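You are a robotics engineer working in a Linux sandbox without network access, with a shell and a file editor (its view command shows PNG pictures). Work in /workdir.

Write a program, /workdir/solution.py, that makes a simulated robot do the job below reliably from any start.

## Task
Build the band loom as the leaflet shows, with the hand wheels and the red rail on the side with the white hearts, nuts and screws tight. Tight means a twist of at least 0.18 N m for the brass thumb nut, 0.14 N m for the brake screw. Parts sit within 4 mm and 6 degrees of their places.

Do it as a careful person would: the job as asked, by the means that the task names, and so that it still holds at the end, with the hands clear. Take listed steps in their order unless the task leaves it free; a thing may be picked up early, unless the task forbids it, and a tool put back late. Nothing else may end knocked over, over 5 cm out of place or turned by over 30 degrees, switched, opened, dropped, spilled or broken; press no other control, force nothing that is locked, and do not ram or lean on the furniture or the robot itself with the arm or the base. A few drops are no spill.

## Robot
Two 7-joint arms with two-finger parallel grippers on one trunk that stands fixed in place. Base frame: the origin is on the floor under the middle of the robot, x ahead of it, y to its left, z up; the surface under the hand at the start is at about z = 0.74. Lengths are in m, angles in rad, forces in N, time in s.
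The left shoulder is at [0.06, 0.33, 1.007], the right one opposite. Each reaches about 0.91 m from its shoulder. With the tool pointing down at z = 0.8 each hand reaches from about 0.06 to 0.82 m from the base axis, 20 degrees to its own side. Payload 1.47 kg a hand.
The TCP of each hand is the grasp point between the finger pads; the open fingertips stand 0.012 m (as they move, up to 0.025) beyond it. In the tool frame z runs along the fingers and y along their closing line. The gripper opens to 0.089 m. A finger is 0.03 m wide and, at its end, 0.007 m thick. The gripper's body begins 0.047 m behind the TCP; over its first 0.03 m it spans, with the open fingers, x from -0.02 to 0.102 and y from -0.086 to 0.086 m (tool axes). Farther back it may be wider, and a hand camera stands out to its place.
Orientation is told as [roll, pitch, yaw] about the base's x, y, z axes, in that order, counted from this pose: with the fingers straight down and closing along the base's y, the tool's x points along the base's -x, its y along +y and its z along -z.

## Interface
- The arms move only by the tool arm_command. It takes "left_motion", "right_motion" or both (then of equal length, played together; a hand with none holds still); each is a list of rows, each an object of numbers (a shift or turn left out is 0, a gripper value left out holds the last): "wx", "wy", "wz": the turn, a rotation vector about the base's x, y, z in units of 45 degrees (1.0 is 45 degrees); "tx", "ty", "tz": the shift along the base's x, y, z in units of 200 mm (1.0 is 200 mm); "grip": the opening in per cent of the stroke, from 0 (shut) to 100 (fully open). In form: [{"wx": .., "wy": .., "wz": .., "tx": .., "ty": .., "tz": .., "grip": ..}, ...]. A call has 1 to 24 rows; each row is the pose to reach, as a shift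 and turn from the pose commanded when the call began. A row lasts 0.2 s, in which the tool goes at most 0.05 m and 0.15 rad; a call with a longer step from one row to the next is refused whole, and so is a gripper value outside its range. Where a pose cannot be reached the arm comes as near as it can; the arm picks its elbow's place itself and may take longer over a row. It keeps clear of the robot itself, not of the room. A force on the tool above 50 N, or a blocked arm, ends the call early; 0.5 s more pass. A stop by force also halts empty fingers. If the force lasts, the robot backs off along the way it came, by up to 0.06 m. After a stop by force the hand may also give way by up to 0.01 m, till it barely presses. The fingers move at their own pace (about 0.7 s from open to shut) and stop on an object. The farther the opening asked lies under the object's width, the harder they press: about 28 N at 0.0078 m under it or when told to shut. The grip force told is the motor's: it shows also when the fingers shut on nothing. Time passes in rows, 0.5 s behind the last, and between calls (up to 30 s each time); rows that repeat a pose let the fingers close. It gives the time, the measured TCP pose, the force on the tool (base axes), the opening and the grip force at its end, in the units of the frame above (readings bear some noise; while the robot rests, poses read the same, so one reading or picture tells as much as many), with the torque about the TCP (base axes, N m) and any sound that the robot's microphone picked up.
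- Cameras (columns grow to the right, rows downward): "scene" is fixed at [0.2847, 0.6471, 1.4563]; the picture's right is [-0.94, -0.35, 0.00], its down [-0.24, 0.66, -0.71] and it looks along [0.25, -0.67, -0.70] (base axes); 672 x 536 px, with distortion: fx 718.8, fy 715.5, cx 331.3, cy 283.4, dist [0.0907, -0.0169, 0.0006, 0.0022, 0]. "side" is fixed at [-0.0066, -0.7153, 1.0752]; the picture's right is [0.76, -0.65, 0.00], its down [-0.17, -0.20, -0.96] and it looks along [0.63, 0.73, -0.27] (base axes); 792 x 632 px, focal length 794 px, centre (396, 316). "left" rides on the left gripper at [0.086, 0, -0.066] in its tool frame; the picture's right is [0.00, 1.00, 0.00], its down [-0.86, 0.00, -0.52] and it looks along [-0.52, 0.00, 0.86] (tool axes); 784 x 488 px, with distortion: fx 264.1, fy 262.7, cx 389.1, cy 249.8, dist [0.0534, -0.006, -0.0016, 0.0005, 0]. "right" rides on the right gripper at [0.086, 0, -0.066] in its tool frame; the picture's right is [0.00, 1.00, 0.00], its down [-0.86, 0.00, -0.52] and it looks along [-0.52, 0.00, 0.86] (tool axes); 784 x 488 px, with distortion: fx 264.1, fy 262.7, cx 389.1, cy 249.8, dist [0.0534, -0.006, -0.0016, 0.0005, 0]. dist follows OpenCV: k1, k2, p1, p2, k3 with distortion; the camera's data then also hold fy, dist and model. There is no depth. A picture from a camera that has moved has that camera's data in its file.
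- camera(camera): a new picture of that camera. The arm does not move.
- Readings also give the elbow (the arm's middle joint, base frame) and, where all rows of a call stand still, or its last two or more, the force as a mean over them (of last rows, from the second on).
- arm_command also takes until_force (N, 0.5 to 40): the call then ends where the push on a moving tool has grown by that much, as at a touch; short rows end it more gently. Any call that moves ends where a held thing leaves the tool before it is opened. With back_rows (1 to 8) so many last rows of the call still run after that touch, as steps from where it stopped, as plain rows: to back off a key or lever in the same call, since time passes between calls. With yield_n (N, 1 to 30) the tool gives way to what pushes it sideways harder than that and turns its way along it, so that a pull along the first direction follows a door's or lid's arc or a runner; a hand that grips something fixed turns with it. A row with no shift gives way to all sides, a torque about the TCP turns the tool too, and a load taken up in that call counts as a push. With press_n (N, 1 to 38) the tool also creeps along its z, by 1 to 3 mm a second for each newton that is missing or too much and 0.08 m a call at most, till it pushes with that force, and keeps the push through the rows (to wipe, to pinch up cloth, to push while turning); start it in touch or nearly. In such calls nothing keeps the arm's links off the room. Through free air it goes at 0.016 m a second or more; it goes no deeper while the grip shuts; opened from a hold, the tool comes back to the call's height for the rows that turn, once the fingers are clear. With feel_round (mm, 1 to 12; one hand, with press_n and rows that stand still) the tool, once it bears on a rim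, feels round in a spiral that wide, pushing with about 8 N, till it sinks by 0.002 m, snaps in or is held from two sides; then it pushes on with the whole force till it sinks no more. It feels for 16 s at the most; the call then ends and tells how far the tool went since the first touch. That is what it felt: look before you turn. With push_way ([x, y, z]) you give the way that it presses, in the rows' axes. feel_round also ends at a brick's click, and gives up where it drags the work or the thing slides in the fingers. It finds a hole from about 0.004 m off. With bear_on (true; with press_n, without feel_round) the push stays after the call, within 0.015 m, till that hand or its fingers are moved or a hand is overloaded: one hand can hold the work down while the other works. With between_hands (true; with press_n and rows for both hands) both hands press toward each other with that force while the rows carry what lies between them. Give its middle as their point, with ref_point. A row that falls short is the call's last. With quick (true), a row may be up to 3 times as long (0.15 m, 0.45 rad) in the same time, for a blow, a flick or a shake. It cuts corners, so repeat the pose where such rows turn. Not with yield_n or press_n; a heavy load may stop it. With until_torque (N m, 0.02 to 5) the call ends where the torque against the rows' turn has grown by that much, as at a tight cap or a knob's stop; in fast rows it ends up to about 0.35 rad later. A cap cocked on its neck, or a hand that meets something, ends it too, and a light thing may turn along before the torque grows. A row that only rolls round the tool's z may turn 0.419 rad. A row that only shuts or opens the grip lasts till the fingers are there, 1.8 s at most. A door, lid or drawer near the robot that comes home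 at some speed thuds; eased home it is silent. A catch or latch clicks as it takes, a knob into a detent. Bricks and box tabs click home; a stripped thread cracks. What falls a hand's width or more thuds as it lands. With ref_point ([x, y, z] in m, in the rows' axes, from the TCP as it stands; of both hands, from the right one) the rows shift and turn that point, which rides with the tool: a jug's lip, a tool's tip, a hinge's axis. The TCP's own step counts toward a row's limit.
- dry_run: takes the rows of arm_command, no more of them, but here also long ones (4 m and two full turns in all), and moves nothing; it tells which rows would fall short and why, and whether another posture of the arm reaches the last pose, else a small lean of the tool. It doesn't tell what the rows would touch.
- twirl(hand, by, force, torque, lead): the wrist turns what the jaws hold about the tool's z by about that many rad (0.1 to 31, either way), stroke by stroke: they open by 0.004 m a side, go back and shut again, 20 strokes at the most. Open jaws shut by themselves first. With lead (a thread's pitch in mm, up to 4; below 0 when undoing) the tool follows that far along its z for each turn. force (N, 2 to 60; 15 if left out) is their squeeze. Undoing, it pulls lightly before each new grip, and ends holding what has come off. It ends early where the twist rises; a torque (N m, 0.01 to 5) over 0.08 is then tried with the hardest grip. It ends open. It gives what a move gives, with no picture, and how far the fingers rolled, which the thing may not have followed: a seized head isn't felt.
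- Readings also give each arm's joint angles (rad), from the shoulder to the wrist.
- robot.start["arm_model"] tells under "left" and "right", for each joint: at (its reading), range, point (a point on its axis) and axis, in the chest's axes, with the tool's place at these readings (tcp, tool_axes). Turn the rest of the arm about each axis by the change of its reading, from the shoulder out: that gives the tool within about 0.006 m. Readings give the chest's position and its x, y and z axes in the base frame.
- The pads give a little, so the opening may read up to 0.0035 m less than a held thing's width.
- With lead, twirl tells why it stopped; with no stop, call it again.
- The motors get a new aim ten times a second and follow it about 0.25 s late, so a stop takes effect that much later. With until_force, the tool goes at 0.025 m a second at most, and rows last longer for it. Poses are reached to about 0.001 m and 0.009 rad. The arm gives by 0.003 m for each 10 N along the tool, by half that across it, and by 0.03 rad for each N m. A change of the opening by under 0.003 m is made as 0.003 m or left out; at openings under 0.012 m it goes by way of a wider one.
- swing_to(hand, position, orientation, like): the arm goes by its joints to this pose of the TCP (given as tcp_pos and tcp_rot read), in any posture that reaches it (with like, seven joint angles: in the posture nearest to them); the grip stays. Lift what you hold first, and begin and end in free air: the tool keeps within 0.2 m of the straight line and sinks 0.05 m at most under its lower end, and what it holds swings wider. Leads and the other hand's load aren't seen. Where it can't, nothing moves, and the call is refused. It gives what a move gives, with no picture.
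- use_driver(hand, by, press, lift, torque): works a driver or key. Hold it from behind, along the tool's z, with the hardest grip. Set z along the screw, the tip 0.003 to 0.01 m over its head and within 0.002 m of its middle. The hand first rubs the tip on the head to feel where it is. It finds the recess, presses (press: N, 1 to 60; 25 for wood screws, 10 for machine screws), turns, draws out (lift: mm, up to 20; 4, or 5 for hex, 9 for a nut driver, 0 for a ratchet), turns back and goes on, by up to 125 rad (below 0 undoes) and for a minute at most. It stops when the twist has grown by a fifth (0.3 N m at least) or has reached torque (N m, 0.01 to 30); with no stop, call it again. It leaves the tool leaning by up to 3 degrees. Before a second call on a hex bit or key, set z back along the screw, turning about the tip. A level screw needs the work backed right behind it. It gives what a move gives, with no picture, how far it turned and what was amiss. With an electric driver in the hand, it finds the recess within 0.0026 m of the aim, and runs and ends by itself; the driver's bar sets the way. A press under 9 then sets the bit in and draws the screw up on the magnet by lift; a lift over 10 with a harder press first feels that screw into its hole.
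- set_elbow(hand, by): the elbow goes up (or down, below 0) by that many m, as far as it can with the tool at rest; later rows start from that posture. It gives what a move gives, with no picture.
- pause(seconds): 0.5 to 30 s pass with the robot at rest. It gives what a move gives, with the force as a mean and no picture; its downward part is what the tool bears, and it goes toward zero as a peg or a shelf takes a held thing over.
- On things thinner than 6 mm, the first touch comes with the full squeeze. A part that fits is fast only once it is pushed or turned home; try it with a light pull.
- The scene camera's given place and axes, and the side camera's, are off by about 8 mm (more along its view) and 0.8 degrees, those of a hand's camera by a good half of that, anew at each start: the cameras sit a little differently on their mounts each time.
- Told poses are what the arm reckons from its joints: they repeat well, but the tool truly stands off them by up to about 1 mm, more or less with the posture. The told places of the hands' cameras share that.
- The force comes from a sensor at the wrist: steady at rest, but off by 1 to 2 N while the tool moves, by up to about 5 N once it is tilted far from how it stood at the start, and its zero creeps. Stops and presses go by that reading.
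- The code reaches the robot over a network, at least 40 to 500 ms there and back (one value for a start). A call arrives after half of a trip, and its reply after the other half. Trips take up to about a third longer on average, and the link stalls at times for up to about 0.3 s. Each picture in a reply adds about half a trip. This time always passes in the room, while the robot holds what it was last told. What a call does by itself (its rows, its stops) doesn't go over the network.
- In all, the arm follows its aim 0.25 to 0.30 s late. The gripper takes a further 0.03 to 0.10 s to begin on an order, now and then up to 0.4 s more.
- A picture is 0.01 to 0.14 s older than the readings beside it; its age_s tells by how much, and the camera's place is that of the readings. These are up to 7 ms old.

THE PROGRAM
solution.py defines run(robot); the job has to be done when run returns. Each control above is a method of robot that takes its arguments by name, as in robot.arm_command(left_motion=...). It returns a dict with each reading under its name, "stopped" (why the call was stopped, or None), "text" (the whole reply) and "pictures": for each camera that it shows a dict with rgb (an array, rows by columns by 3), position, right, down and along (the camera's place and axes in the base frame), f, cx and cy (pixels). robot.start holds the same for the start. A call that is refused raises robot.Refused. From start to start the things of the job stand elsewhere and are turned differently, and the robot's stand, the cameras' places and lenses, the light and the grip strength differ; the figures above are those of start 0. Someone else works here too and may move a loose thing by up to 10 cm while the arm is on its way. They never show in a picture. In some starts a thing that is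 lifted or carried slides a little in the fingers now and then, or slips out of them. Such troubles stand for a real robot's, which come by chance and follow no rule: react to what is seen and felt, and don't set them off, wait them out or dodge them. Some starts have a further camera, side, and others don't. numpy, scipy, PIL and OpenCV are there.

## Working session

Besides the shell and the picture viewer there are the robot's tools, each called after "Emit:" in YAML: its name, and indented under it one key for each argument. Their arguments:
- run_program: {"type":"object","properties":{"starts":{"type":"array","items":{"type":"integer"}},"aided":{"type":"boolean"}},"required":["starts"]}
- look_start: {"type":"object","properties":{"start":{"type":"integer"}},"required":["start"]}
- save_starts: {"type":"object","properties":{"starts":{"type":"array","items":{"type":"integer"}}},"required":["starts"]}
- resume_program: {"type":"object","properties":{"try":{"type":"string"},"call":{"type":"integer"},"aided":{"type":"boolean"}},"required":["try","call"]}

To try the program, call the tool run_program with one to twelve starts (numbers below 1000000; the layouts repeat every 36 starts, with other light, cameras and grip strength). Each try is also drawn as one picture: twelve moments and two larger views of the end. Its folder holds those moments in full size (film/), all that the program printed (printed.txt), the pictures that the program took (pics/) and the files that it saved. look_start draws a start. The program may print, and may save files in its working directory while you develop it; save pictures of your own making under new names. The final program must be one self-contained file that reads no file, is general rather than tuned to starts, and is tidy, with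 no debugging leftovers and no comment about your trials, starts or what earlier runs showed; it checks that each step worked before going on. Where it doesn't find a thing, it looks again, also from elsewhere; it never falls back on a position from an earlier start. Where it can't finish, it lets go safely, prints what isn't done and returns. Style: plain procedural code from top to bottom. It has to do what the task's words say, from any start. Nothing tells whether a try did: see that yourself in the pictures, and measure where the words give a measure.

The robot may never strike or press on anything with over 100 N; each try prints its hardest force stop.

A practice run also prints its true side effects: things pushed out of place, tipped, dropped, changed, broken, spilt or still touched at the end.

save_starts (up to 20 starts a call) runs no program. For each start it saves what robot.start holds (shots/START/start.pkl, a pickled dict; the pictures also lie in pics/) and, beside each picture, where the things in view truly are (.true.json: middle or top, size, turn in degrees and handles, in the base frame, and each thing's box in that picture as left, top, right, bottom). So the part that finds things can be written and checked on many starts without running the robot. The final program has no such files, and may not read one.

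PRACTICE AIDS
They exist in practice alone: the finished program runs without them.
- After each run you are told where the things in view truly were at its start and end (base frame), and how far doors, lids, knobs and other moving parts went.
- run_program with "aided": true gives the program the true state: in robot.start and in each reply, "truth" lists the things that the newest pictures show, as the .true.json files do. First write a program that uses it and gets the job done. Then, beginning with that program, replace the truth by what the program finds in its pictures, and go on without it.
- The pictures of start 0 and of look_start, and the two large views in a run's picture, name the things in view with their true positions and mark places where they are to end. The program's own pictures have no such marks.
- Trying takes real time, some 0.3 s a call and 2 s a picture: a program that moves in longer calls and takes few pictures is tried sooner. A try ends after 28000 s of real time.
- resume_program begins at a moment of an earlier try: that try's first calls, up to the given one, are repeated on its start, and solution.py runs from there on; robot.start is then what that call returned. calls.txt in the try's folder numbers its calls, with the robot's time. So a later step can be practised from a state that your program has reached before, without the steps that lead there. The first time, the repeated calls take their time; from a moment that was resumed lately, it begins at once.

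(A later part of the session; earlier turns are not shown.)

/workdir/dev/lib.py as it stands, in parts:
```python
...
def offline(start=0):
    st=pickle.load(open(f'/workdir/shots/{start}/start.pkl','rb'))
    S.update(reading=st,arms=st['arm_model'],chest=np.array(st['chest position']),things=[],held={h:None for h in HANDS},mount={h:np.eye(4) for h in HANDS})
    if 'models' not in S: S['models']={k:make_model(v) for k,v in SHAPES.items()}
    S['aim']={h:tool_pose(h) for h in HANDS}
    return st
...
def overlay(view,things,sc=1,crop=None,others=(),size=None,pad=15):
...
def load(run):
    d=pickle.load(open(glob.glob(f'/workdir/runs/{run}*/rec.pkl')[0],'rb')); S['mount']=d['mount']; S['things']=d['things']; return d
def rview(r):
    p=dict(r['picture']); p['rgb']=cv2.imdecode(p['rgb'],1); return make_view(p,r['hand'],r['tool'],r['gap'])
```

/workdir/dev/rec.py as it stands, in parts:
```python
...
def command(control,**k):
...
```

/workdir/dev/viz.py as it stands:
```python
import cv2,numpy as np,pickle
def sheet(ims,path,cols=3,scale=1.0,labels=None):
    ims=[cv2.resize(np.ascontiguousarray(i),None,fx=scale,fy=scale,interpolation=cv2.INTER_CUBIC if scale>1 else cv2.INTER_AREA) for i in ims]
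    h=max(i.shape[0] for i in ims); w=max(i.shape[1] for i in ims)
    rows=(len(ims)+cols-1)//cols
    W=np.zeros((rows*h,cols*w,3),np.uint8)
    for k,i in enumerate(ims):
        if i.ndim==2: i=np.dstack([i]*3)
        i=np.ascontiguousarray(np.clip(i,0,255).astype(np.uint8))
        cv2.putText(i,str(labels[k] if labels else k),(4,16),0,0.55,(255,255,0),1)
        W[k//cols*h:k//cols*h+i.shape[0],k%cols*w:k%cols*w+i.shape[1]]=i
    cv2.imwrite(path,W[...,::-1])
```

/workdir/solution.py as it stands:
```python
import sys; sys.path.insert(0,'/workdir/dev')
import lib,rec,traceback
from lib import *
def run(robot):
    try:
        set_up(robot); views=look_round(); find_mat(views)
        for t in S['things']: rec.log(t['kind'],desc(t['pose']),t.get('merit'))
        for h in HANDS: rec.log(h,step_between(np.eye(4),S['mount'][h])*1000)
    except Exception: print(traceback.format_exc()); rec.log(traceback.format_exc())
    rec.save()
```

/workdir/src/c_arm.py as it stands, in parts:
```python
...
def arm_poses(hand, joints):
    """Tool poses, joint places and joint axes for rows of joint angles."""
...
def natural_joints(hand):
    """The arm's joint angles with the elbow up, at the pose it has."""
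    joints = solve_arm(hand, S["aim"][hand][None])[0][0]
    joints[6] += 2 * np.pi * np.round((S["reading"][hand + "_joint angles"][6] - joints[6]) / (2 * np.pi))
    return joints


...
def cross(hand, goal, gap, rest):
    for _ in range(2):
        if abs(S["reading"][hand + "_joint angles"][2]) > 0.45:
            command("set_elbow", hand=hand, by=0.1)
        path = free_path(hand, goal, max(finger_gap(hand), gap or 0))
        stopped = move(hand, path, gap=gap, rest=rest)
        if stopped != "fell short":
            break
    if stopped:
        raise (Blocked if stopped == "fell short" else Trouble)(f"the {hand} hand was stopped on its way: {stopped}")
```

Emit:
run_program:
  starts: [0,5]

```text
start 0: the program ran to its end; ended at 110 s after 51 calls; force stops 0; side effects: none; picture: runs/007_start0/film.png
truly, at the start (base frame, m): notched post middle [0.694, 0.022, 0.774], turned 49.0 degrees; notched post middle [0.54, 0.27, 0.782], turned -97.0 degrees; notched post middle [0.654, 0.354, 0.782], turned 150.0 degrees; notched post middle [0.657, 0.195, 0.782], turned 167.0 degrees; grooved post middle [0.524, 0.328, 0.782], turned -136.0 degrees; wooden washer middle [0.428, 0.187, 0.752], turned 14.0 degrees; grooved post middle [0.722, 0.253, 0.774], turned -70.0 degrees; wooden washer middle [0.487, 0.274, 0.752], turned 171.0 degrees; warp beam middle [0.512, -0.245, 0.77], turned -90.0 degrees; cloth beam middle [0.512, -0.315, 0.77], turned -90.0 degrees; brake rail middle [0.365, -0.02, 0.757], turned -90.0 degrees; plain rail middle [0.631, 0.026, 0.757], turned -94.0 degrees; rigid heddle middle [0.56, -0.405, 0.796], turned -90.0 degrees; brass thumb nut middle [0.317, -0.005, 0.755], turned -24.0 degrees;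 brass thumb nut middle [0.348, 0.255, 0.755], turned 123.0 degrees; brake screw middle [0.389, -0.33, 0.761], turned -70.0 degrees
truly, at the end (base frame, m): notched post middle [0.694, 0.022, 0.774], turned 49.0 degrees; notched post middle [0.54, 0.27, 0.782], turned -97.0 degrees; notched post middle [0.654, 0.354, 0.782], turned 150.0 degrees; notched post middle [0.657, 0.195, 0.782], turned 167.0 degrees; grooved post middle [0.524, 0.328, 0.782], turned -136.0 degrees; wooden washer middle [0.428, 0.187, 0.752], turned 14.0 degrees; grooved post middle [0.722, 0.253, 0.774], turned -70.0 degrees; wooden washer middle [0.487, 0.274, 0.752], turned 171.0 degrees; warp beam middle [0.512, -0.245, 0.77], turned -90.0 degrees; cloth beam middle [0.512, -0.315, 0.77], turned -90.0 degrees; brake rail middle [0.365, -0.02, 0.757], turned -90.0 degrees; plain rail middle [0.631, 0.026, 0.757], turned -94.0 degrees; rigid heddle middle [0.56, -0.405, 0.796], turned -90.0 degrees; brass thumb nut middle [0.317, -0.005, 0.755], turned -24.0 degrees; brass thumb nut middle [0.348, 0.255, 0.755], turned 123.0 degrees; brake screw middle [0.389, -0.33, 0.761], turned -70.0 degrees

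start 5: the program ran to its end; ended at 85 s after 48 calls; force stops 0; side effects: none; picture: runs/007_start5/film.png
truly, at the start (base frame, m): notched post middle [0.857, 0.454, 0.774], turned -164.0 degrees; notched post middle [0.72, 0.444, 0.782], turned 81.0 degrees; notched post middle [0.802, 0.331, 0.782], turned 38.0 degrees; notched post middle [0.776, 0.377, 0.782], turned -147.0 degrees; grooved post middle [0.709, 0.526, 0.782], turned -2.0 degrees; wooden washer middle [0.529, 0.392, 0.752], turned 151.0 degrees; grooved post middle [0.703, 0.382, 0.782], turned 127.0 degrees; wooden washer middle [0.631, 0.47, 0.752], turned -40.0 degrees; warp beam middle [0.662, -0.095, 0.77], turned -90.0 degrees; cloth beam middle [0.662, -0.165, 0.77], turned -90.0 degrees; brake rail middle [0.515, 0.185, 0.757], turned 85.0 degrees; plain rail middle [0.809, -0.148, 0.757], turned -81.0 degrees; rigid heddle middle [0.71, -0.255, 0.796], turned -90.0 degrees; brass thumb nut middle [0.452, 0.181, 0.75], turned -21.0 degrees; brass thumb nut middle [0.517, 0.494, 0.755], turned 29.0 degrees; brake screw middle [0.565, -0.223, 0.761], turned -176.0 degrees
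truly, at the end (base frame, m): notched post middle [0.857, 0.454, 0.774], turned -164.0 degrees; notched post middle [0.72, 0.444, 0.782], turned 81.0 degrees; notched post middle [0.802, 0.331, 0.782], turned 38.0 degrees; notched post middle [0.776, 0.377, 0.782], turned -147.0 degrees; grooved post middle [0.709, 0.526, 0.782], turned -2.0 degrees; wooden washer middle [0.529, 0.392, 0.752], turned 151.0 degrees; grooved post middle [0.703, 0.382, 0.782], turned 127.0 degrees; wooden washer middle [0.631, 0.47, 0.752], turned -40.0 degrees; warp beam middle [0.662, -0.095, 0.77], turned -90.0 degrees; cloth beam middle [0.662, -0.165, 0.77], turned -90.0 degrees; brake rail middle [0.515, 0.185, 0.757], turned 85.0 degrees; plain rail middle [0.809, -0.148, 0.757], turned -81.0 degrees; rigid heddle middle [0.71, -0.255, 0.796], turned -90.0 degrees; brass thumb nut middle [0.452, 0.181, 0.75], turned -21.0 degrees; brass thumb nut middle [0.517, 0.494, 0.755], turned 29.0 degrees; brake screw middle [0.565, -0.223, 0.761], turned -176.0 degrees
```

```bash
cd /workdir; cut -c1-220 runs/007_start0/log.txt; tail -6 runs/007_start5/log.txt; ls -la --time-style=full-iso runs/007_start*/log.txt runs/007_start*/solution.py; cd dev; python3 -c "
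from lib import *
offline(); d=load('007_start0')
sheet([overlay(rview(r),S['things']) for r in d['rec']],'/workdir/pics/a.png',4,0.6)"
```

```text
[    1    1.2] #1 arm_c l n=2  p=[451.7, 102.1, 1099.4] r=[0, 0, 0] F=[0.2, 0.0, -0.8] gap=88.8/0.0 q3,5,7=[0.1, 0.0, -2.6] 
[    1    2.3] #2 arm_c r n=1  p=[444.2, -219.0, 1099.8] r=[0, 0, 0] F=[0.1, -0.5, 0.0] gap=88.8/0.1 q3,5,7=[-1.0, -0.6, -2.3] 
[    3    6.4] #3 swing l n=0  p=[329.6, 520.2, 1059.5] r=[0, 0, -145] F=[-0.1, -0.1, -0.3] gap=88.8/0.0 q3,5,7=[-0.0, -0.0, 0.0] 
[    6   10.1] #4 swing r n=0  p=[329.3, -519.6, 1059.6] r=[0, 0, 145] F=[0.1, -0.3, -0.1] gap=88.8/0.1 q3,5,7=[-0.0, -0.0, 0.0] 
[    8   14.1] #5 arm_c l n=15  p=[576.7, 110.7, 1094.2] r=[9, -1, -149] F=[-0.1, -0.2, -0.1] gap=88.8/0.1 q3,5,7=[0.5, -0.0, 1.0] 
[    9   14.1] #6 picture 0 left
[   10   16.0] #7 set_e l n=0 {'by': 0.1} p=[576.7, 110.8, 1094.2] r=[9, -1, -149] F=[-0.1, -0.2, -0.1] gap=88.8/0.1 q3,5,7=[0.5, 0.0, 1.0] 
[   10   16.0]      ['left hand out of reach, approached as far as the arm can: row 1']
[   12   19.8] #8 arm_c l n=14  p=[546.5, -1.2, 1094.3] r=[-9, -1, 119] F=[-0.3, -0.1, 0.0] gap=88.8/0.0 q3,5,7=[0.7, -0.5, -0.2] 
[   13   19.8] #9 picture 1 left
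[   14   21.9] #10 set_e l n=0 {'by': 0.1} p=[546.4, -0.8, 1094.2] r=[-9, -1, 119] F=[-0.1, 0.1, 0.1] gap=88.8/0.0 q3,5,7=[0.5, -0.3, -0.3] 
[   14   21.9]      ['left hand out of reach, approached as far as the arm can: row 1']
[   16   25.6] #11 arm_c l n=14  p=[441.3, 83.9, 1068.8] r=[-16, -14, 30] F=[-0.2, -0.2, -0.2] gap=88.8/0.0 q3,5,7=[0.4, 0.1, -2.1] 
[   17   25.6] #12 picture 2 left
[   22   30.5] #13 arm_c l n=7  p=[488.1, 35.4, 946.8] r=[-16, 5, 57] F=[-0.6, -0.2, -0.1] gap=88.8/0.1 q3,5,7=[0.4, 0.1, -1.6] 
[   23   30.5] #14 picture 3 left
[   25   35.3] #15 arm_c l n=16  p=[500.5, 38.4, 946.4] r=[16, 5, 153] F=[-0.2, -0.1, -0.2] gap=88.8/0.1 q3,5,7=[0.3, 0.3, -0.1] 
[   27   35.3] #16 picture 4 left
[   28   38.7] #17 arm_c l n=9  p=[476.2, -69.3, 948.9] r=[-16, -14, 120] F=[-0.2, -0.2, 0.3] gap=88.8/0.2 q3,5,7=[0.3, -0.5, -0.0] 
[   29   38.7] #18 picture 5 left
[   32   44.3] #19 arm_c l n=20  p=[476.7, 23.4, 948.6] r=[16, -14, -120] F=[0.0, 0.1, -0.5] gap=88.8/0.0 q3,5,7=[0.2, 0.4, 1.4] 
[   33   45.5] #20 arm_c l n=1  p=[476.5, 23.3, 948.3] r=[16, -14, -120] F=[-0.3, -0.2, -0.3] gap=88.8/0.0 q3,5,7=[0.2, 0.4, 1.4] 
[   34   45.5] #21 picture 6 left
[   36   48.6] #22 arm_c l n=7  p=[430.2, 237.6, 957.5] r=[0, -4, -90] F=[-0.4, -0.2, -0.3] gap=88.8/0.0 q3,5,7=[0.1, 0.1, 1.7] 
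[   37   48.6] #23 picture 7 left
[   40   54.0] #24 arm_c l n=19  p=[362.7, 193.3, 936.6] r=[-19, 14, 176] F=[-0.2, -0.1, -0.3] gap=88.8/0.1 q3,5,7=[0.2, -0.4, 0.8] 
[   41   54.0] #25 picture 8 left
[   43   58.5] #26 arm_c l n=14  p=[609.1, 237.1, 946.0] r=[16, 5, -117] F=[-0.4, -0.2, 0.0] gap=88.8/0.0 q3,5,7=[0.0, 0.0, 1.2] 
[   44   58.5] #27 picture 9 left
[   47   63.1] #28 arm_c l n=15  p=[640.6, 231.7, 954.2] r=[-9, -1, 149] F=[0.0, 0.0, -0.3] gap=88.8/0.0 q3,5,7=[0.2, -0.2, -0.2] 
[   48   63.1] #29 picture 10 left
[   50   67.3] #30 arm_c l n=13  p=[329.6, 520.3, 1059.8] r=[0, 0, -145] F=[0.1, -0.2, 0.1] gap=88.8/0.2 q3,5,7=[-0.2, -0.1, 0.1] 
[   52   71.3] #31 arm_c r n=15  p=[508.5, -56.0, 954.3] r=[-9, -1, -151] F=[0.2, -0.2, 0.1] gap=88.8/0.1 q3,5,7=[0.5, 0.0, 0.0] 
[   53   71.3] #32 picture 11 right
[   54   73.2] #33 set_e r n=0 {'by': 0.1} p=[508.5, -56.5, 954.3] r=[-9, -1, -151] F=[0.2, 0.0, 0.1] gap=88.8/0.1 q3,5,7=[0.5, 0.0, -0.0] 
[   54   73.2]      ['right hand out of reach, approached as far as the arm can: row 1']
[   56   77.3] #34 arm_c r n=16  p=[495.0, -52.5, 954.1] r=[9, -1, -59] F=[0.4, -0.1, 0.5] gap=88.8/0.1 q3,5,7=[0.6, -0.1, -1.5] 
[   58   77.3] #35 picture 12 right
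[   58   79.2] #36 set_e r n=0 {'by': 0.1} p=[495.1, -52.6, 954.2] r=[9, -1, -59] F=[0.4, -0.3, 0.5] gap=88.8/0.0 q3,5,7=[0.6, -0.1, -1.5] 
[   58   79.2]      ['right hand out of reach, approached as far as the arm can: row 1']
[   61   84.2] #37 arm_c r n=20  p=[479.6, -61.7, 949.3] r=[-17, 4, 171] F=[0.1, -0.1, -0.1] gap=88.8/0.1 q3,5,7=[0.5, 0.3, 0.4] 
[   63   87.1] #38 arm_c r n=10  p=[476.7, -69.6, 948.5] r=[-16, -14, 120] F=[0.3, 0.1, 0.2] gap=88.8/0.1 q3,5,7=[0.5, 0.5, 1.2] 
[   64   87.1] #39 picture 13 right
[   65   89.0] #40 set_e r n=0 {'by': 0.1} p=[476.6, -69.5, 948.4] r=[-16, -14, 120] F=[0.3, -0.2, 0.3] gap=88.8/0.1 q3,5,7=[0.5, 0.5, 1.2] 
[   65   89.0]      ['right hand out of reach, approached as far as the arm can: row 1']
[   66   91.9] #41 arm_c r n=10  p=[451.4, 62.9, 926.0] r=[17, 23, 155] F=[0.1, -0.2, 0.0] gap=88.8/0.0 q3,5,7=[0.6, -0.7, 1.7] 
[   68   91.9] #42 picture 14 right
[   69   94.1] #43 set_e r n=0 {'by': 0.1} p=[451.3, 63.4, 926.0] r=[17, 23, 155] F=[0.1, -0.2, 0.0] gap=88.8/0.1 q3,5,7=[0.4, -0.6, 1.7] 
[   69   94.1]      ['right hand out of reach, approached as far as the arm can: row 1']
[   70   97.2] #44 arm_c r n=11  p=[431.5, -264.6, 946.5] r=[15, 5, 123] F=[0.0, -0.2, 0.4] gap=88.8/0.0 q3,5,7=[0.2, -0.2, 1.3] 
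[   72   97.2] #45 picture 15 right
[   74  101.7] #46 arm_c r n=14  p=[419.1, -318.0, 957.4] r=[0, -4, 30] F=[0.3, -0.1, 0.6] gap=88.8/0.1 q3,5,7=[0.1, 0.1, 2.6] 
[   75  101.7] #47 picture 16 right
[   76  104.7] #48 arm_c r n=7  p=[594.8, -292.9, 954.2] r=[-9, -1, 59] F=[0.0, -0.4, 0.0] gap=88.8/0.0 q3,5,7=[0.2, -0.1, 2.3] 
[   78  104.7] #49 picture 17 right
[   80  109.5] #50 arm_c r n=16  p=[599.9, -261.3, 946.6] r=[15, 5, 153] F=[0.2, 0.1, 0.0] gap=88.8/0.0 q3,5,7=[0.3, -0.4, 0.9] 
[   81  109.5] #51 picture 18 right
[   81  109.5] base [509.5, -20.1, 770.0] yaw -0.2 tilt 0.0 0.4306806813354075
[   81  109.5] leaflet [771.1, -40.5, 751.2] yaw -5.4 tilt 29.7 0.5229467787466607
[   81  109.5] mat [492.3, -23.9, 748.0] yaw 0.1 tilt 0.0 None
[   81  109.5] left [-0.7677 -2.3003 -2.4021  3.8695  0.9231 -9.5068]
[   81  109.5] right [-1.2149  3.2308  4.2326 -6.8628 -4.1544 -1.3891]
[   68   85.3] #48 picture 18 right
[   69   85.3] base [660.7, 128.4, 770.1] yaw -0.1 tilt 0.0 0.6799467058742587
[   69   85.3] leaflet [928.3, 109.8, 747.7] yaw -10.0 tilt 29.3 0.7468198874780405
[   69   85.3] mat [639.8, 128.7, 748.0] yaw 0.0 tilt 0.0 None
[   69   85.3] left [ 1.7739  2.2521 -0.1564  0.5051 -6.0108 -4.1444]
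[   69   85.3] right [ 3.5764 -2.98   10.7135  1.433   3.3907 -3.1039]
-rw-r--r-- 1 agent agent 5783 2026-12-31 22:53:58.327855388 +0000 runs/007_start0/log.txt
-rw-r--r-- 1 agent agent  431 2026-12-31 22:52:36.586094480 +0000 runs/007_start0/solution.py
-rw-r--r-- 1 agent agent 5200 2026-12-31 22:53:45.432174537 +0000 runs/007_start5/log.txt
-rw-r--r-- 1 agent agent  431 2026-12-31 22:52:36.179193165 +0000 runs/007_start5/solution.py
```

View /workdir/pics/a.png

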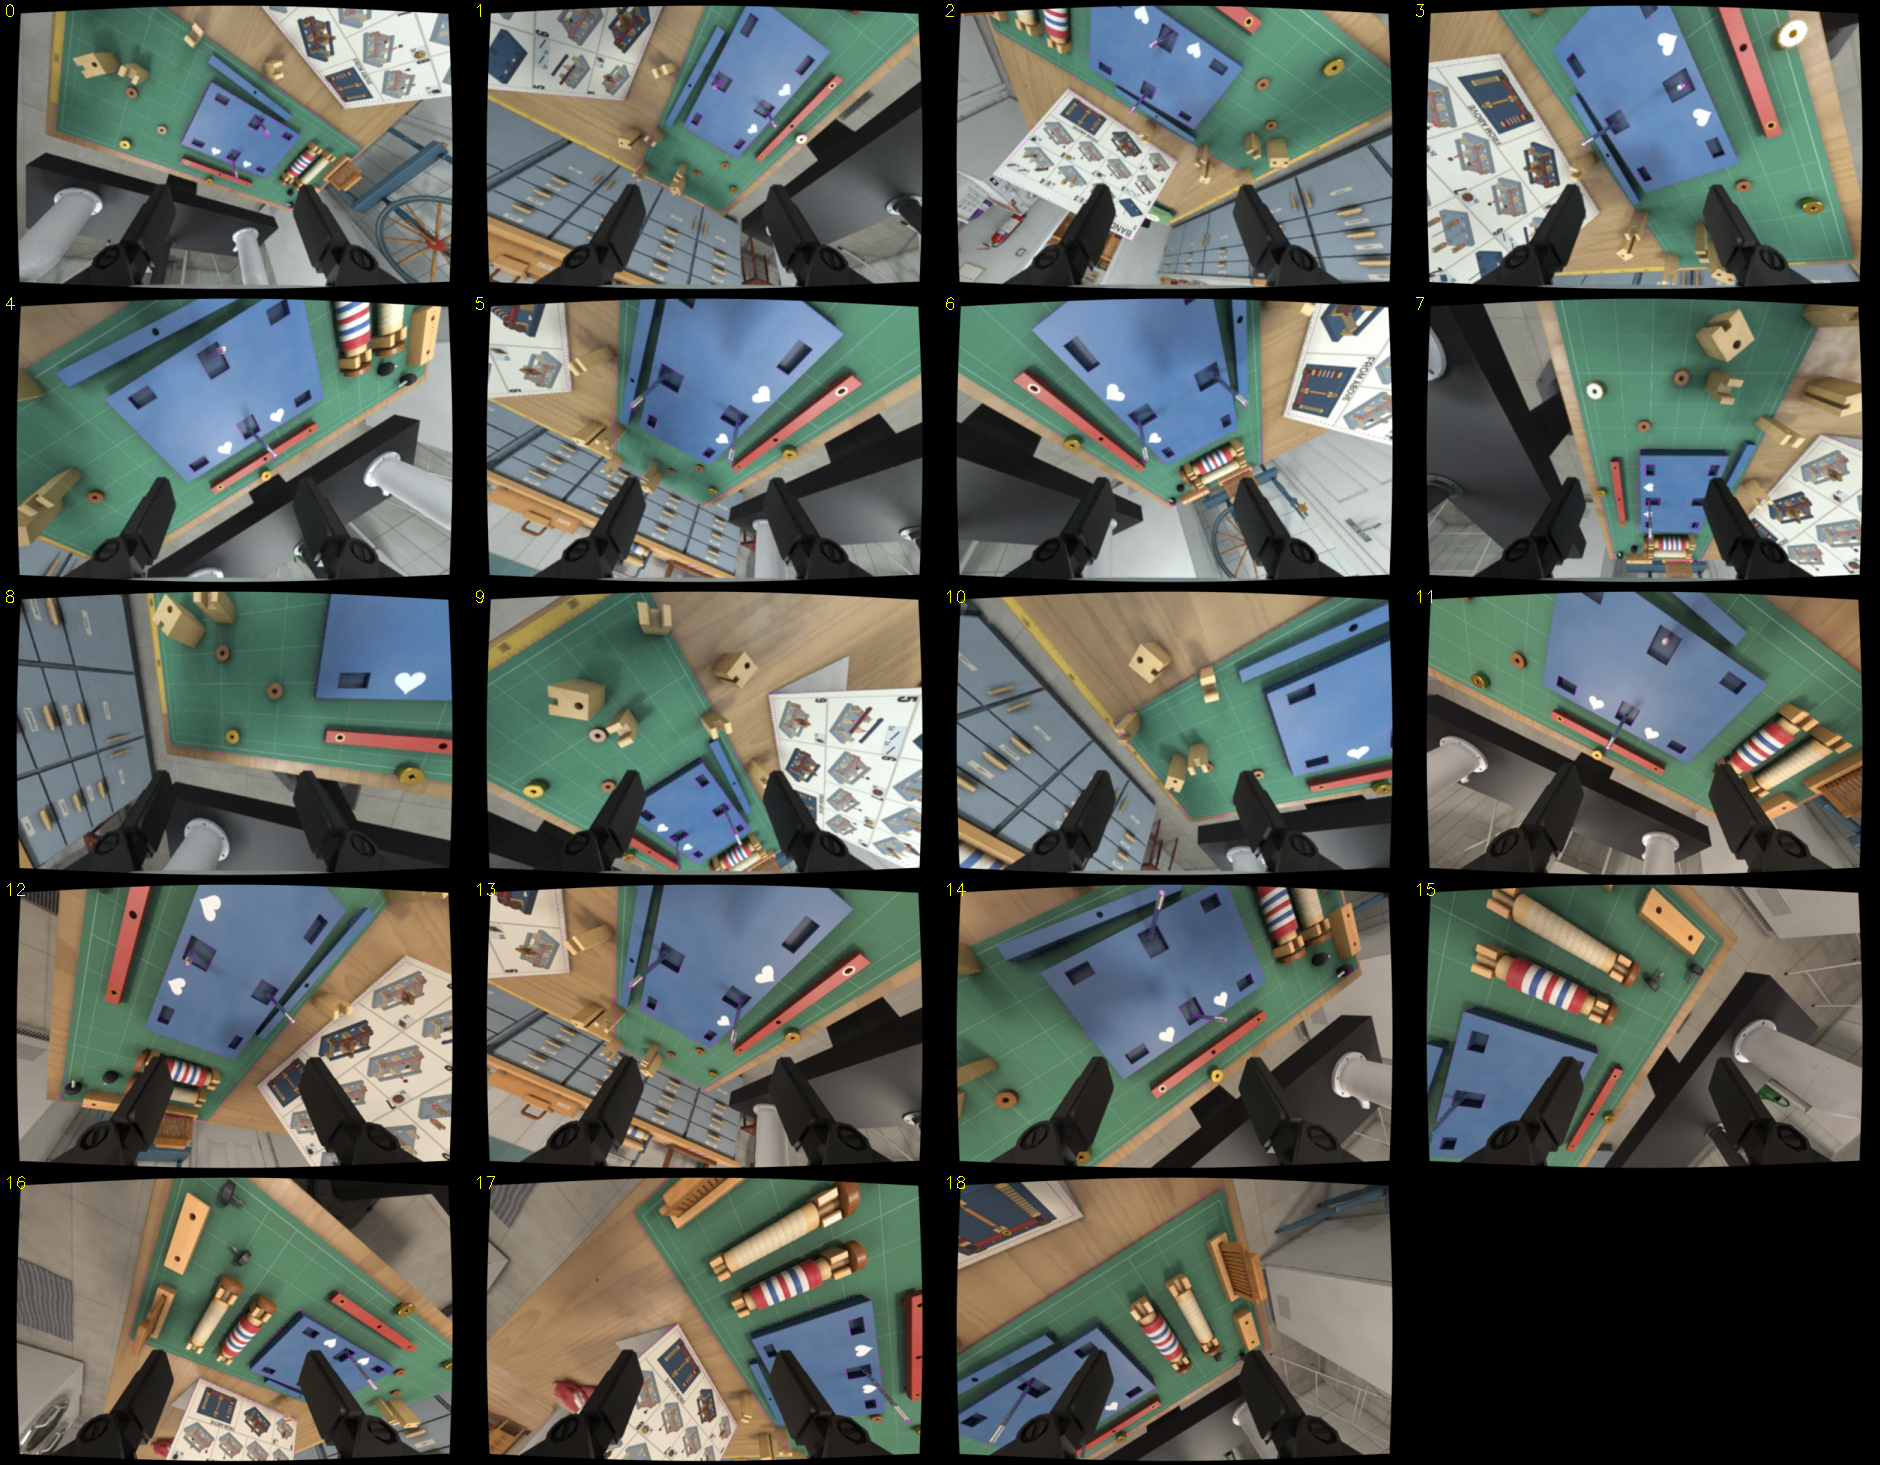

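```bash
cd /workdir; python3 - <<'E'
p='src/c_arm.py'; s=open(p).read()
s=s.replace('''        if abs(S["reading"][hand + "_joint angles"][2]) > 0.45:
            command("set_elbow", hand=hand, by=0.1)
''','''        sag = arm_poses(hand, natural_joints(hand)[None])[1][0, 3, 2] - S["reading"][hand + "_elbow"][2]
        if sag > 0.04:
            command("set_elbow", hand=hand, by=float(sag))
''')
open(p,'w').write(s)
E
sed -i "s/q3,5,7=/ez={r[h+'_elbow'][2]:.2f} q3,5,7=/" dev/rec.py
```

```text
(no output)
```

Emit:
run_program:
  starts: [2,3,6,8,9,12,16,19,21,30]

```text
start 2: the program ran to its end; ended at 95 s after 44 calls; force stops 0; side effects: none; picture: runs/008_start2/film.png
truly, at the start (base frame, m): notched post middle [0.537, 0.296, 0.782], turned -9.0 degrees; notched post middle [0.46, 0.39, 0.782], turned 130.0 degrees; notched post middle [0.607, 0.148, 0.756], turned -149.0 degrees; notched post middle [0.632, 0.36, 0.749], turned -115.0 degrees; grooved post middle [0.389, 0.379, 0.782], turned -27.0 degrees; wooden washer middle [0.285, 0.392, 0.752], turned -161.0 degrees; grooved post middle [0.689, 0.37, 0.774], turned -161.0 degrees; wooden washer middle [0.378, 0.444, 0.752], turned -143.0 degrees; warp beam middle [0.412, -0.145, 0.77], turned -90.0 degrees; cloth beam middle [0.412, -0.215, 0.77], turned -90.0 degrees; brake rail middle [0.265, 0.08, 0.757], turned -90.0 degrees; plain rail middle [0.542, 0.08, 0.757], turned -90.0 degrees; rigid heddle middle [0.46, -0.305, 0.796], turned -90.0 degrees; brass thumb nut middle [0.212, 0.224, 0.755], turned -57.0 degrees; brass thumb nut middle [0.314, 0.445, 0.755], turned 19.0 degrees; brake screw middle [0.391, -0.271, 0.761], turned -105.0 degrees
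truly, at the end (base frame, m): notched post middle [0.537, 0.296, 0.782], turned -9.0 degrees; notched post middle [0.46, 0.39, 0.782], turned 130.0 degrees; notched post middle [0.607, 0.148, 0.756], turned -149.0 degrees; notched post middle [0.632, 0.36, 0.749], turned -115.0 degrees; grooved post middle [0.389, 0.379, 0.782], turned -27.0 degrees; wooden washer middle [0.285, 0.392, 0.752], turned -161.0 degrees; grooved post middle [0.689, 0.37, 0.774], turned -161.0 degrees; wooden washer middle [0.378, 0.444, 0.752], turned -143.0 degrees; warp beam middle [0.412, -0.145, 0.77], turned -90.0 degrees; cloth beam middle [0.412, -0.215, 0.77], turned -90.0 degrees; brake rail middle [0.265, 0.08, 0.757], turned -90.0 degrees; plain rail middle [0.542, 0.08, 0.757], turned -90.0 degrees; rigid heddle middle [0.46, -0.305, 0.796], turned -90.0 degrees; brass thumb nut middle [0.212, 0.224, 0.755], turned -57.0 degrees; brass thumb nut middle [0.314, 0.445, 0.755], turned 19.0 degrees; brake screw middle [0.391, -0.271, 0.761], turned -105.0 degrees

start 3: the program ran to its end; ended at 82 s after 44 calls; force stops 0; side effects: none; picture: runs/008_start3/film.png
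truly, at the start (base frame, m): notched post middle [0.741, 0.234, 0.774], turned -90.0 degrees; notched post middle [0.64, 0.342, 0.782], turned -134.0 degrees; notched post middle [0.764, 0.324, 0.756], turned -6.0 degrees; notched post middle [0.867, 0.289, 0.774], turned -83.0 degrees; grooved post middle [0.581, 0.308, 0.782], turned 6.0 degrees; wooden washer middle [0.471, 0.447, 0.752], turned -106.0 degrees; grooved post middle [0.76, 0.168, 0.756], turned -165.0 degrees; wooden washer middle [0.518, 0.354, 0.752], turned -152.0 degrees; warp beam middle [0.562, -0.195, 0.77], turned -90.0 degrees; cloth beam middle [0.562, -0.265, 0.77], turned -90.0 degrees; brake rail middle [0.415, 0.03, 0.757], turned -90.0 degrees; plain rail middle [0.702, -0.062, 0.757], turned -92.0 degrees; rigid heddle middle [0.61, -0.355, 0.796], turned -90.0 degrees; brass thumb nut middle [0.441, 0.277, 0.755], turned -153.0 degrees; brass thumb nut middle [0.421, 0.216, 0.755], turned 161.0 degrees; brake screw middle [0.473, -0.313, 0.761], turned -108.0 degrees
truly, at the end (base frame, m): notched post middle [0.741, 0.234, 0.774], turned -90.0 degrees; notched post middle [0.64, 0.342, 0.782], turned -134.0 degrees; notched post middle [0.764, 0.324, 0.756], turned -6.0 degrees; notched post middle [0.867, 0.289, 0.774], turned -83.0 degrees; grooved post middle [0.581, 0.308, 0.782], turned 6.0 degrees; wooden washer middle [0.471, 0.447, 0.752], turned -106.0 degrees; grooved post middle [0.76, 0.168, 0.756], turned -165.0 degrees; wooden washer middle [0.518, 0.354, 0.752], turned -152.0 degrees; warp beam middle [0.562, -0.195, 0.77], turned -90.0 degrees; cloth beam middle [0.562, -0.265, 0.77], turned -90.0 degrees; brake rail middle [0.415, 0.03, 0.757], turned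 -90.0 degrees; plain rail middle [0.702, -0.062, 0.757], turned -92.0 degrees; rigid heddle middle [0.61, -0.355, 0.796], turned -90.0 degrees; brass thumb nut middle [0.441, 0.277, 0.755], turned -153.0 degrees; brass thumb nut middle [0.421, 0.216, 0.755], turned 161.0 degrees; brake screw middle [0.473, -0.313, 0.761], turned -108.0 degrees

start 6: the program ran to its end; ended at 86 s after 44 calls; force stops 0; side effects: none; picture: runs/008_start6/film.png
truly, at the start (base frame, m): notched post middle [0.587, 0.215, 0.782], turned 123.0 degrees; notched post middle [0.452, 0.449, 0.782], turned -29.0 degrees; notched post middle [0.712, 0.426, 0.774], turned -180.0 degrees; notched post middle [0.565, 0.367, 0.782], turned 136.0 degrees; grooved post middle [0.509, 0.422, 0.782], turned -59.0 degrees; wooden washer middle [0.398, 0.508, 0.752], turned 35.0 degrees; grooved post middle [0.663, 0.468, 0.758], turned 77.0 degrees; wooden washer middle [0.415, 0.395, 0.752], turned -5.0 degrees; warp beam middle [0.462, -0.095, 0.77], turned -90.0 degrees; cloth beam middle [0.462, -0.165, 0.77], turned -90.0 degrees; brake rail middle [0.315, 0.13, 0.757], turned -90.0 degrees; plain rail middle [0.598, 0.03, 0.757], turned 88.0 degrees; rigid heddle middle [0.51, -0.255, 0.796], turned -90.0 degrees; brass thumb nut middle [0.281, 0.337, 0.755], turned 51.0 degrees; brass thumb nut middle [0.252, 0.409, 0.75], turned 15.0 degrees; brake screw middle [0.418, -0.285, 0.761], turned -33.0 degrees
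truly, at the end (base frame, m): notched post middle [0.587, 0.215, 0.782], turned 123.0 degrees; notched post middle [0.452, 0.449, 0.782], turned -29.0 degrees; notched post middle [0.712, 0.426, 0.774], turned -180.0 degrees; notched post middle [0.565, 0.367, 0.782], turned 136.0 degrees; grooved post middle [0.509, 0.422, 0.782], turned -59.0 degrees; wooden washer middle [0.398, 0.508, 0.752], turned 35.0 degrees; grooved post middle [0.663, 0.468, 0.758], turned 77.0 degrees; wooden washer middle [0.415, 0.395, 0.752], turned -5.0 degrees; warp beam middle [0.462, -0.095, 0.77], turned -90.0 degrees; cloth beam middle [0.462, -0.165, 0.77], turned -90.0 degrees; brake rail middle [0.315, 0.13, 0.757], turned -90.0 degrees; plain rail middle [0.598, 0.03, 0.757], turned 88.0 degrees; rigid heddle middle [0.51, -0.255, 0.796], turned -90.0 degrees; brass thumb nut middle [0.281, 0.337, 0.755], turned 51.0 degrees; brass thumb nut middle [0.252, 0.409, 0.75], turned 15.0 degrees; brake screw middle [0.418, -0.285, 0.761], turned -33.0 degrees

start 8: the program ran to its end; ended at 95 s after 44 calls; force stops 0; side effects: none; picture: runs/008_start8/film.png
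truly, at the start (base frame, m): notched post middle [0.664, 0.342, 0.782], turned -135.0 degrees; notched post middle [0.625, 0.286, 0.782], turned -40.0 degrees; notched post middle [0.761, -0.022, 0.756], turned -8.0 degrees; notched post middle [0.701, 0.255, 0.782], turned -178.0 degrees; grooved post middle [0.612, 0.36, 0.782], turned -94.0 degrees; wooden washer middle [0.495, 0.416, 0.748], turned 140.0 degrees; grooved post middle [0.707, 0.14, 0.782], turned 107.0 degrees; wooden washer middle [0.506, 0.324, 0.752], turned -19.0 degrees; warp beam middle [0.562, -0.245, 0.77], turned -90.0 degrees; cloth beam middle [0.562, -0.315, 0.77], turned -90.0 degrees; brake rail middle [0.415, -0.02, 0.757], turned -90.0 degrees; plain rail middle [0.692, -0.02, 0.757], turned -90.0 degrees; rigid heddle middle [0.61, -0.405, 0.796], turned -90.0 degrees; brass thumb nut middle [0.611, 0.416, 0.748], turned 77.0 degrees; brass thumb nut middle [0.354, 0.31, 0.752], turned -163.0 degrees; brake screw middle [0.413, -0.343, 0.761], turned -2.0 degrees
truly, at the end (base frame, m): notched post middle [0.664, 0.342, 0.782], turned -135.0 degrees; notched post middle [0.625, 0.286, 0.782], turned -40.0 degrees; notched post middle [0.761, -0.022, 0.756], turned -8.0 degrees; notched post middle [0.701, 0.255, 0.782], turned -178.0 degrees; grooved post middle [0.612, 0.36, 0.782], turned -94.0 degrees; wooden washer middle [0.495, 0.416, 0.748], turned 140.0 degrees; grooved post middle [0.707, 0.14, 0.782], turned 107.0 degrees; wooden washer middle [0.506, 0.324, 0.752], turned -19.0 degrees; warp beam middle [0.562, -0.245, 0.77], turned -90.0 degrees; cloth beam middle [0.562, -0.315, 0.77], turned -90.0 degrees; brake rail middle [0.415, -0.02, 0.757], turned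 -90.0 degrees; plain rail middle [0.692, -0.02, 0.757], turned -90.0 degrees; rigid heddle middle [0.61, -0.405, 0.796], turned -90.0 degrees; brass thumb nut middle [0.611, 0.416, 0.748], turned 77.0 degrees; brass thumb nut middle [0.354, 0.31, 0.752], turned -163.0 degrees; brake screw middle [0.413, -0.343, 0.761], turned -2.0 degrees

start 9: the program ran to its end; ended at 89 s after 44 calls; force stops 0; side effects: none; picture: runs/008_start9/film.png
truly, at the start (base frame, m): notched post middle [0.719, 0.211, 0.756], turned -7.0 degrees; notched post middle [0.509, 0.342, 0.782], turned 82.0 degrees; notched post middle [0.733, 0.438, 0.749], turned 95.0 degrees; notched post middle [0.633, 0.245, 0.782], turned -163.0 degrees; grooved post middle [0.491, 0.407, 0.782], turned -85.0 degrees; wooden washer middle [0.443, 0.282, 0.752], turned -90.0 degrees; grooved post middle [0.71, 0.306, 0.758], turned 78.0 degrees; wooden washer middle [0.575, 0.392, 0.752], turned 16.0 degrees; warp beam middle [0.512, -0.195, 0.77], turned -90.0 degrees; cloth beam middle [0.512, -0.265, 0.77], turned -90.0 degrees; brake rail middle [0.365, 0.03, 0.757], turned -90.0 degrees; plain rail middle [0.642, 0.03, 0.757], turned -90.0 degrees; rigid heddle middle [0.56, -0.355, 0.796], turned -90.0 degrees; brass thumb nut middle [0.423, 0.386, 0.755], turned 133.0 degrees; brass thumb nut middle [0.325, 0.11, 0.755], turned -7.0 degrees; brake screw middle [0.469, -0.338, 0.761], turned 34.0 degrees
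truly, at the end (base frame, m): notched post middle [0.719, 0.211, 0.756], turned -7.0 degrees; notched post middle [0.509, 0.342, 0.782], turned 82.0 degrees; notched post middle [0.733, 0.438, 0.749], turned 95.0 degrees; notched post middle [0.633, 0.245, 0.782], turned -163.0 degrees; grooved post middle [0.491, 0.407, 0.782], turned -85.0 degrees; wooden washer middle [0.443, 0.282, 0.752], turned -90.0 degrees; grooved post middle [0.71, 0.306, 0.758], turned 78.0 degrees; wooden washer middle [0.575, 0.392, 0.752], turned 16.0 degrees; warp beam middle [0.512, -0.195, 0.77], turned -90.0 degrees; cloth beam middle [0.512, -0.265, 0.77], turned -90.0 degrees; brake rail middle [0.365, 0.03, 0.757], turned -90.0 degrees; plain rail middle [0.642, 0.03, 0.757], turned -90.0 degrees; rigid heddle middle [0.56, -0.355, 0.796], turned -90.0 degrees; brass thumb nut middle [0.423, 0.386, 0.755], turned 133.0 degrees; brass thumb nut middle [0.325, 0.11, 0.755], turned -7.0 degrees; brake screw middle [0.469, -0.338, 0.761], turned 34.0 degrees

start 12: the program ran to its end; ended at 102 s after 44 calls; force stops 0; side effects: none; picture: runs/008_start12/film.png
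truly, at the start (base frame, m): notched post middle [0.717, 0.395, 0.774], turned 126.0 degrees; notched post middle [0.451, 0.324, 0.782], turned 0.0 degrees; notched post middle [0.694, 0.052, 0.774], turned 81.0 degrees; notched post middle [0.635, 0.345, 0.782], turned -7.0 degrees; grooved post middle [0.474, 0.386, 0.782], turned 96.0 degrees; wooden washer middle [0.504, 0.265, 0.752], turned -91.0 degrees; grooved post middle [0.713, 0.281, 0.772], turned 155.0 degrees; wooden washer middle [0.499, 0.318, 0.752], turned 39.0 degrees; warp beam middle [0.512, -0.195, 0.77], turned -90.0 degrees; cloth beam middle [0.512, -0.265, 0.77], turned -90.0 degrees; brake rail middle [0.365, 0.03, 0.757], turned -90.0 degrees; plain rail middle [0.642, 0.03, 0.757], turned -90.0 degrees; rigid heddle middle [0.56, -0.355, 0.796], turned -90.0 degrees; brass thumb nut middle [0.459, 0.469, 0.753], turned -176.0 degrees; brass thumb nut middle [0.328, 0.03, 0.755], turned 93.0 degrees; brake screw middle [0.393, -0.287, 0.764], turned -100.0 degrees
truly, at the end (base frame, m): notched post middle [0.717, 0.395, 0.774], turned 126.0 degrees; notched post middle [0.451, 0.324, 0.782], turned 0.0 degrees; notched post middle [0.694, 0.052, 0.774], turned 81.0 degrees; notched post middle [0.635, 0.345, 0.782], turned -7.0 degrees; grooved post middle [0.474, 0.386, 0.782], turned 96.0 degrees; wooden washer middle [0.504, 0.265, 0.752], turned -91.0 degrees; grooved post middle [0.713, 0.281, 0.772], turned 155.0 degrees; wooden washer middle [0.499, 0.318, 0.752], turned 39.0 degrees; warp beam middle [0.512, -0.195, 0.77], turned -90.0 degrees; cloth beam middle [0.512, -0.265, 0.77], turned -90.0 degrees; brake rail middle [0.365, 0.03, 0.757], turned -90.0 degrees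; plain rail middle [0.642, 0.03, 0.757], turned -90.0 degrees; rigid heddle middle [0.56, -0.355, 0.796], turned -90.0 degrees; brass thumb nut middle [0.459, 0.469, 0.753], turned -176.0 degrees; brass thumb nut middle [0.328, 0.03, 0.755], turned 93.0 degrees; brake screw middle [0.393, -0.287, 0.764], turned -100.0 degrees

start 16: the program ran to its end; ended at 88 s after 44 calls; force stops 0; side effects: none; picture: runs/008_start16/film.png
truly, at the start (base frame, m): notched post middle [0.842, 0.194, 0.774], turned 47.0 degrees; notched post middle [0.639, 0.316, 0.782], turned 103.0 degrees; notched post middle [0.731, 0.12, 0.782], turned 168.0 degrees; notched post middle [0.815, 0.011, 0.774], turned 74.0 degrees; grooved post middle [0.568, 0.291, 0.782], turned -157.0 degrees; wooden washer middle [0.524, 0.229, 0.752], turned 71.0 degrees; grooved post middle [0.815, 0.3, 0.756], turned 105.0 degrees; wooden washer middle [0.642, 0.195, 0.752], turned -59.0 degrees; warp beam middle [0.612, -0.295, 0.77], turned -90.0 degrees; cloth beam middle [0.612, -0.365, 0.77], turned -90.0 degrees; brake rail middle [0.465, -0.07, 0.757], turned -90.0 degrees; plain rail middle [0.748, -0.224, 0.757], turned -97.0 degrees; rigid heddle middle [0.66, -0.455, 0.796], turned -90.0 degrees; brass thumb nut middle [0.471, 0.241, 0.755], turned -95.0 degrees; brass thumb nut middle [0.587, 0.364, 0.749], turned 135.0 degrees; brake screw middle [0.438, -0.341, 0.761], turned -8.0 degrees
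truly, at the end (base frame, m): notched post middle [0.842, 0.194, 0.774], turned 47.0 degrees; notched post middle [0.639, 0.316, 0.782], turned 103.0 degrees; notched post middle [0.731, 0.12, 0.782], turned 168.0 degrees; notched post middle [0.815, 0.011, 0.774], turned 74.0 degrees; grooved post middle [0.568, 0.291, 0.782], turned -157.0 degrees; wooden washer middle [0.524, 0.229, 0.752], turned 71.0 degrees; grooved post middle [0.815, 0.3, 0.756], turned 105.0 degrees; wooden washer middle [0.642, 0.195, 0.752], turned -59.0 degrees; warp beam middle [0.612, -0.295, 0.77], turned -90.0 degrees; cloth beam middle [0.612, -0.365, 0.77], turned -90.0 degrees; brake rail middle [0.465, -0.07, 0.757], turned -90.0 degrees; plain rail middle [0.748, -0.224, 0.757], turned -97.0 degrees; rigid heddle middle [0.66, -0.455, 0.796], turned -90.0 degrees; brass thumb nut middle [0.471, 0.241, 0.755], turned -95.0 degrees; brass thumb nut middle [0.587, 0.364, 0.749], turned 135.0 degrees; brake screw middle [0.438, -0.341, 0.761], turned -8.0 degrees

start 19: the program ran to its end; ended at 96 s after 45 calls; force stops 0; side effects: none; picture: runs/008_start19/film.png
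truly, at the start (base frame, m): notched post middle [0.76, 0.49, 0.774], turned 94.0 degrees; notched post middle [0.592, 0.463, 0.782], turned 138.0 degrees; notched post middle [0.788, 0.401, 0.774], turned 172.0 degrees; notched post middle [0.711, 0.362, 0.782], turned -99.0 degrees; grooved post middle [0.503, 0.469, 0.782], turned -45.0 degrees; wooden washer middle [0.549, 0.558, 0.75], turned -26.0 degrees; grooved post middle [0.641, 0.384, 0.782], turned -81.0 degrees; wooden washer middle [0.603, 0.529, 0.752], turned -9.0 degrees; warp beam middle [0.562, -0.095, 0.77], turned -90.0 degrees; cloth beam middle [0.562, -0.165, 0.77], turned -90.0 degrees; brake rail middle [0.415, 0.13, 0.757], turned -90.0 degrees; plain rail middle [0.692, 0.13, 0.757], turned -90.0 degrees; rigid heddle middle [0.61, -0.255, 0.796], turned -90.0 degrees; brass thumb nut middle [0.371, 0.273, 0.755], turned -41.0 degrees; brass thumb nut middle [0.675, 0.566, 0.748], turned 70.0 degrees; brake screw middle [0.44, -0.15, 0.761], turned 117.0 degrees
truly, at the end (base frame, m): notched post middle [0.76, 0.49, 0.774], turned 94.0 degrees; notched post middle [0.592, 0.463, 0.782], turned 138.0 degrees; notched post middle [0.788, 0.401, 0.774], turned 172.0 degrees; notched post middle [0.711, 0.362, 0.782], turned -99.0 degrees; grooved post middle [0.503, 0.469, 0.782], turned -45.0 degrees; wooden washer middle [0.549, 0.558, 0.75], turned -26.0 degrees; grooved post middle [0.641, 0.384, 0.782], turned -81.0 degrees; wooden washer middle [0.603, 0.529, 0.752], turned -9.0 degrees; warp beam middle [0.562, -0.095, 0.77], turned -90.0 degrees; cloth beam middle [0.562, -0.165, 0.77], turned -90.0 degrees; brake rail middle [0.415, 0.13, 0.757], turned -90.0 degrees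; plain rail middle [0.692, 0.13, 0.757], turned -90.0 degrees; rigid heddle middle [0.61, -0.255, 0.796], turned -90.0 degrees; brass thumb nut middle [0.371, 0.273, 0.755], turned -41.0 degrees; brass thumb nut middle [0.675, 0.566, 0.748], turned 70.0 degrees; brake screw middle [0.44, -0.15, 0.761], turned 117.0 degrees

start 21: the program ran to its end; ended at 84 s after 44 calls; force stops 0; side effects: none; picture: runs/008_start21/film.png
truly, at the start (base frame, m): notched post middle [0.543, 0.292, 0.782], turned -109.0 degrees; notched post middle [0.469, 0.299, 0.782], turned -119.0 degrees; notched post middle [0.684, 0.312, 0.774], turned -31.0 degrees; notched post middle [0.591, 0.321, 0.782], turned 141.0 degrees; grooved post middle [0.503, 0.388, 0.782], turned 103.0 degrees; wooden washer middle [0.269, 0.182, 0.752], turned 119.0 degrees; grooved post middle [0.504, 0.234, 0.782], turned -66.0 degrees; wooden washer middle [0.444, 0.405, 0.752], turned -43.0 degrees; warp beam middle [0.462, -0.195, 0.77], turned -90.0 degrees; cloth beam middle [0.462, -0.265, 0.77], turned -90.0 degrees; brake rail middle [0.315, 0.03, 0.757], turned -90.0 degrees; plain rail middle [0.633, 0.043, 0.753], turned 83.0 degrees; rigid heddle middle [0.51, -0.355, 0.796], turned -90.0 degrees; brass thumb nut middle [0.272, 0.239, 0.755], turned 8.0 degrees; brass thumb nut middle [0.298, 0.365, 0.755], turned -89.0 degrees; brake screw middle [0.363, -0.335, 0.767], turned 151.0 degrees
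truly, at the end (base frame, m): notched post middle [0.543, 0.292, 0.782], turned -109.0 degrees; notched post middle [0.469, 0.299, 0.782], turned -119.0 degrees; notched post middle [0.684, 0.312, 0.774], turned -31.0 degrees; notched post middle [0.591, 0.321, 0.782], turned 141.0 degrees; grooved post middle [0.503, 0.388, 0.782], turned 103.0 degrees; wooden washer middle [0.269, 0.182, 0.752], turned 119.0 degrees; grooved post middle [0.504, 0.234, 0.782], turned -66.0 degrees; wooden washer middle [0.444, 0.405, 0.752], turned -43.0 degrees; warp beam middle [0.462, -0.195, 0.77], turned -90.0 degrees; cloth beam middle [0.462, -0.265, 0.77], turned -90.0 degrees; brake rail middle [0.315, 0.03, 0.757], turned -90.0 degrees; plain rail middle [0.633, 0.043, 0.753], turned 83.0 degrees; rigid heddle middle [0.51, -0.355, 0.796], turned -90.0 degrees; brass thumb nut middle [0.272, 0.239, 0.755], turned 8.0 degrees; brass thumb nut middle [0.298, 0.365, 0.755], turned -89.0 degrees; brake screw middle [0.363, -0.335, 0.767], turned 151.0 degrees

start 30: the program ran to its end; ended at 91 s after 44 calls; force stops 0; side effects: none; picture: runs/008_start30/film.png
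truly, at the start (base frame, m): notched post middle [0.656, 0.403, 0.749], turned -79.0 degrees; notched post middle [0.42, 0.43, 0.782], turned -100.0 degrees; notched post middle [0.592, 0.125, 0.782], turned -57.0 degrees; notched post middle [0.686, 0.312, 0.749], turned -76.0 degrees; grooved post middle [0.498, 0.431, 0.782], turned 144.0 degrees; wooden washer middle [0.455, 0.274, 0.752], turned 96.0 degrees; grooved post middle [0.608, 0.21, 0.782], turned 57.0 degrees; wooden washer middle [0.41, 0.37, 0.752], turned -90.0 degrees; warp beam middle [0.462, -0.145, 0.77], turned -90.0 degrees; cloth beam middle [0.462, -0.215, 0.77], turned -90.0 degrees; brake rail middle [0.315, 0.08, 0.757], turned -90.0 degrees; plain rail middle [0.62, -0.126, 0.754], turned -84.0 degrees; rigid heddle middle [0.51, -0.305, 0.796], turned -90.0 degrees; brass thumb nut middle [0.357, 0.433, 0.755], turned 53.0 degrees; brass thumb nut middle [0.261, 0.251, 0.755], turned 121.0 degrees; brake screw middle [0.346, -0.214, 0.761], turned 62.0 degrees
truly, at the end (base frame, m): notched post middle [0.656, 0.403, 0.749], turned -79.0 degrees; notched post middle [0.42, 0.43, 0.782], turned -100.0 degrees; notched post middle [0.592, 0.125, 0.782], turned -57.0 degrees; notched post middle [0.686, 0.312, 0.749], turned -76.0 degrees; grooved post middle [0.498, 0.431, 0.782], turned 144.0 degrees; wooden washer middle [0.455, 0.274, 0.752], turned 96.0 degrees; grooved post middle [0.608, 0.21, 0.782], turned 57.0 degrees; wooden washer middle [0.41, 0.37, 0.752], turned -90.0 degrees; warp beam middle [0.462, -0.145, 0.77], turned -90.0 degrees; cloth beam middle [0.462, -0.215, 0.77], turned -90.0 degrees; brake rail middle [0.315, 0.08, 0.757], turned -90.0 degrees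; plain rail middle [0.62, -0.126, 0.754], turned -84.0 degrees; rigid heddle middle [0.51, -0.305, 0.796], turned -90.0 degrees; brass thumb nut middle [0.357, 0.433, 0.755], turned 53.0 degrees; brass thumb nut middle [0.261, 0.251, 0.755], turned 121.0 degrees; brake screw middle [0.346, -0.214, 0.761], turned 62.0 degrees
```

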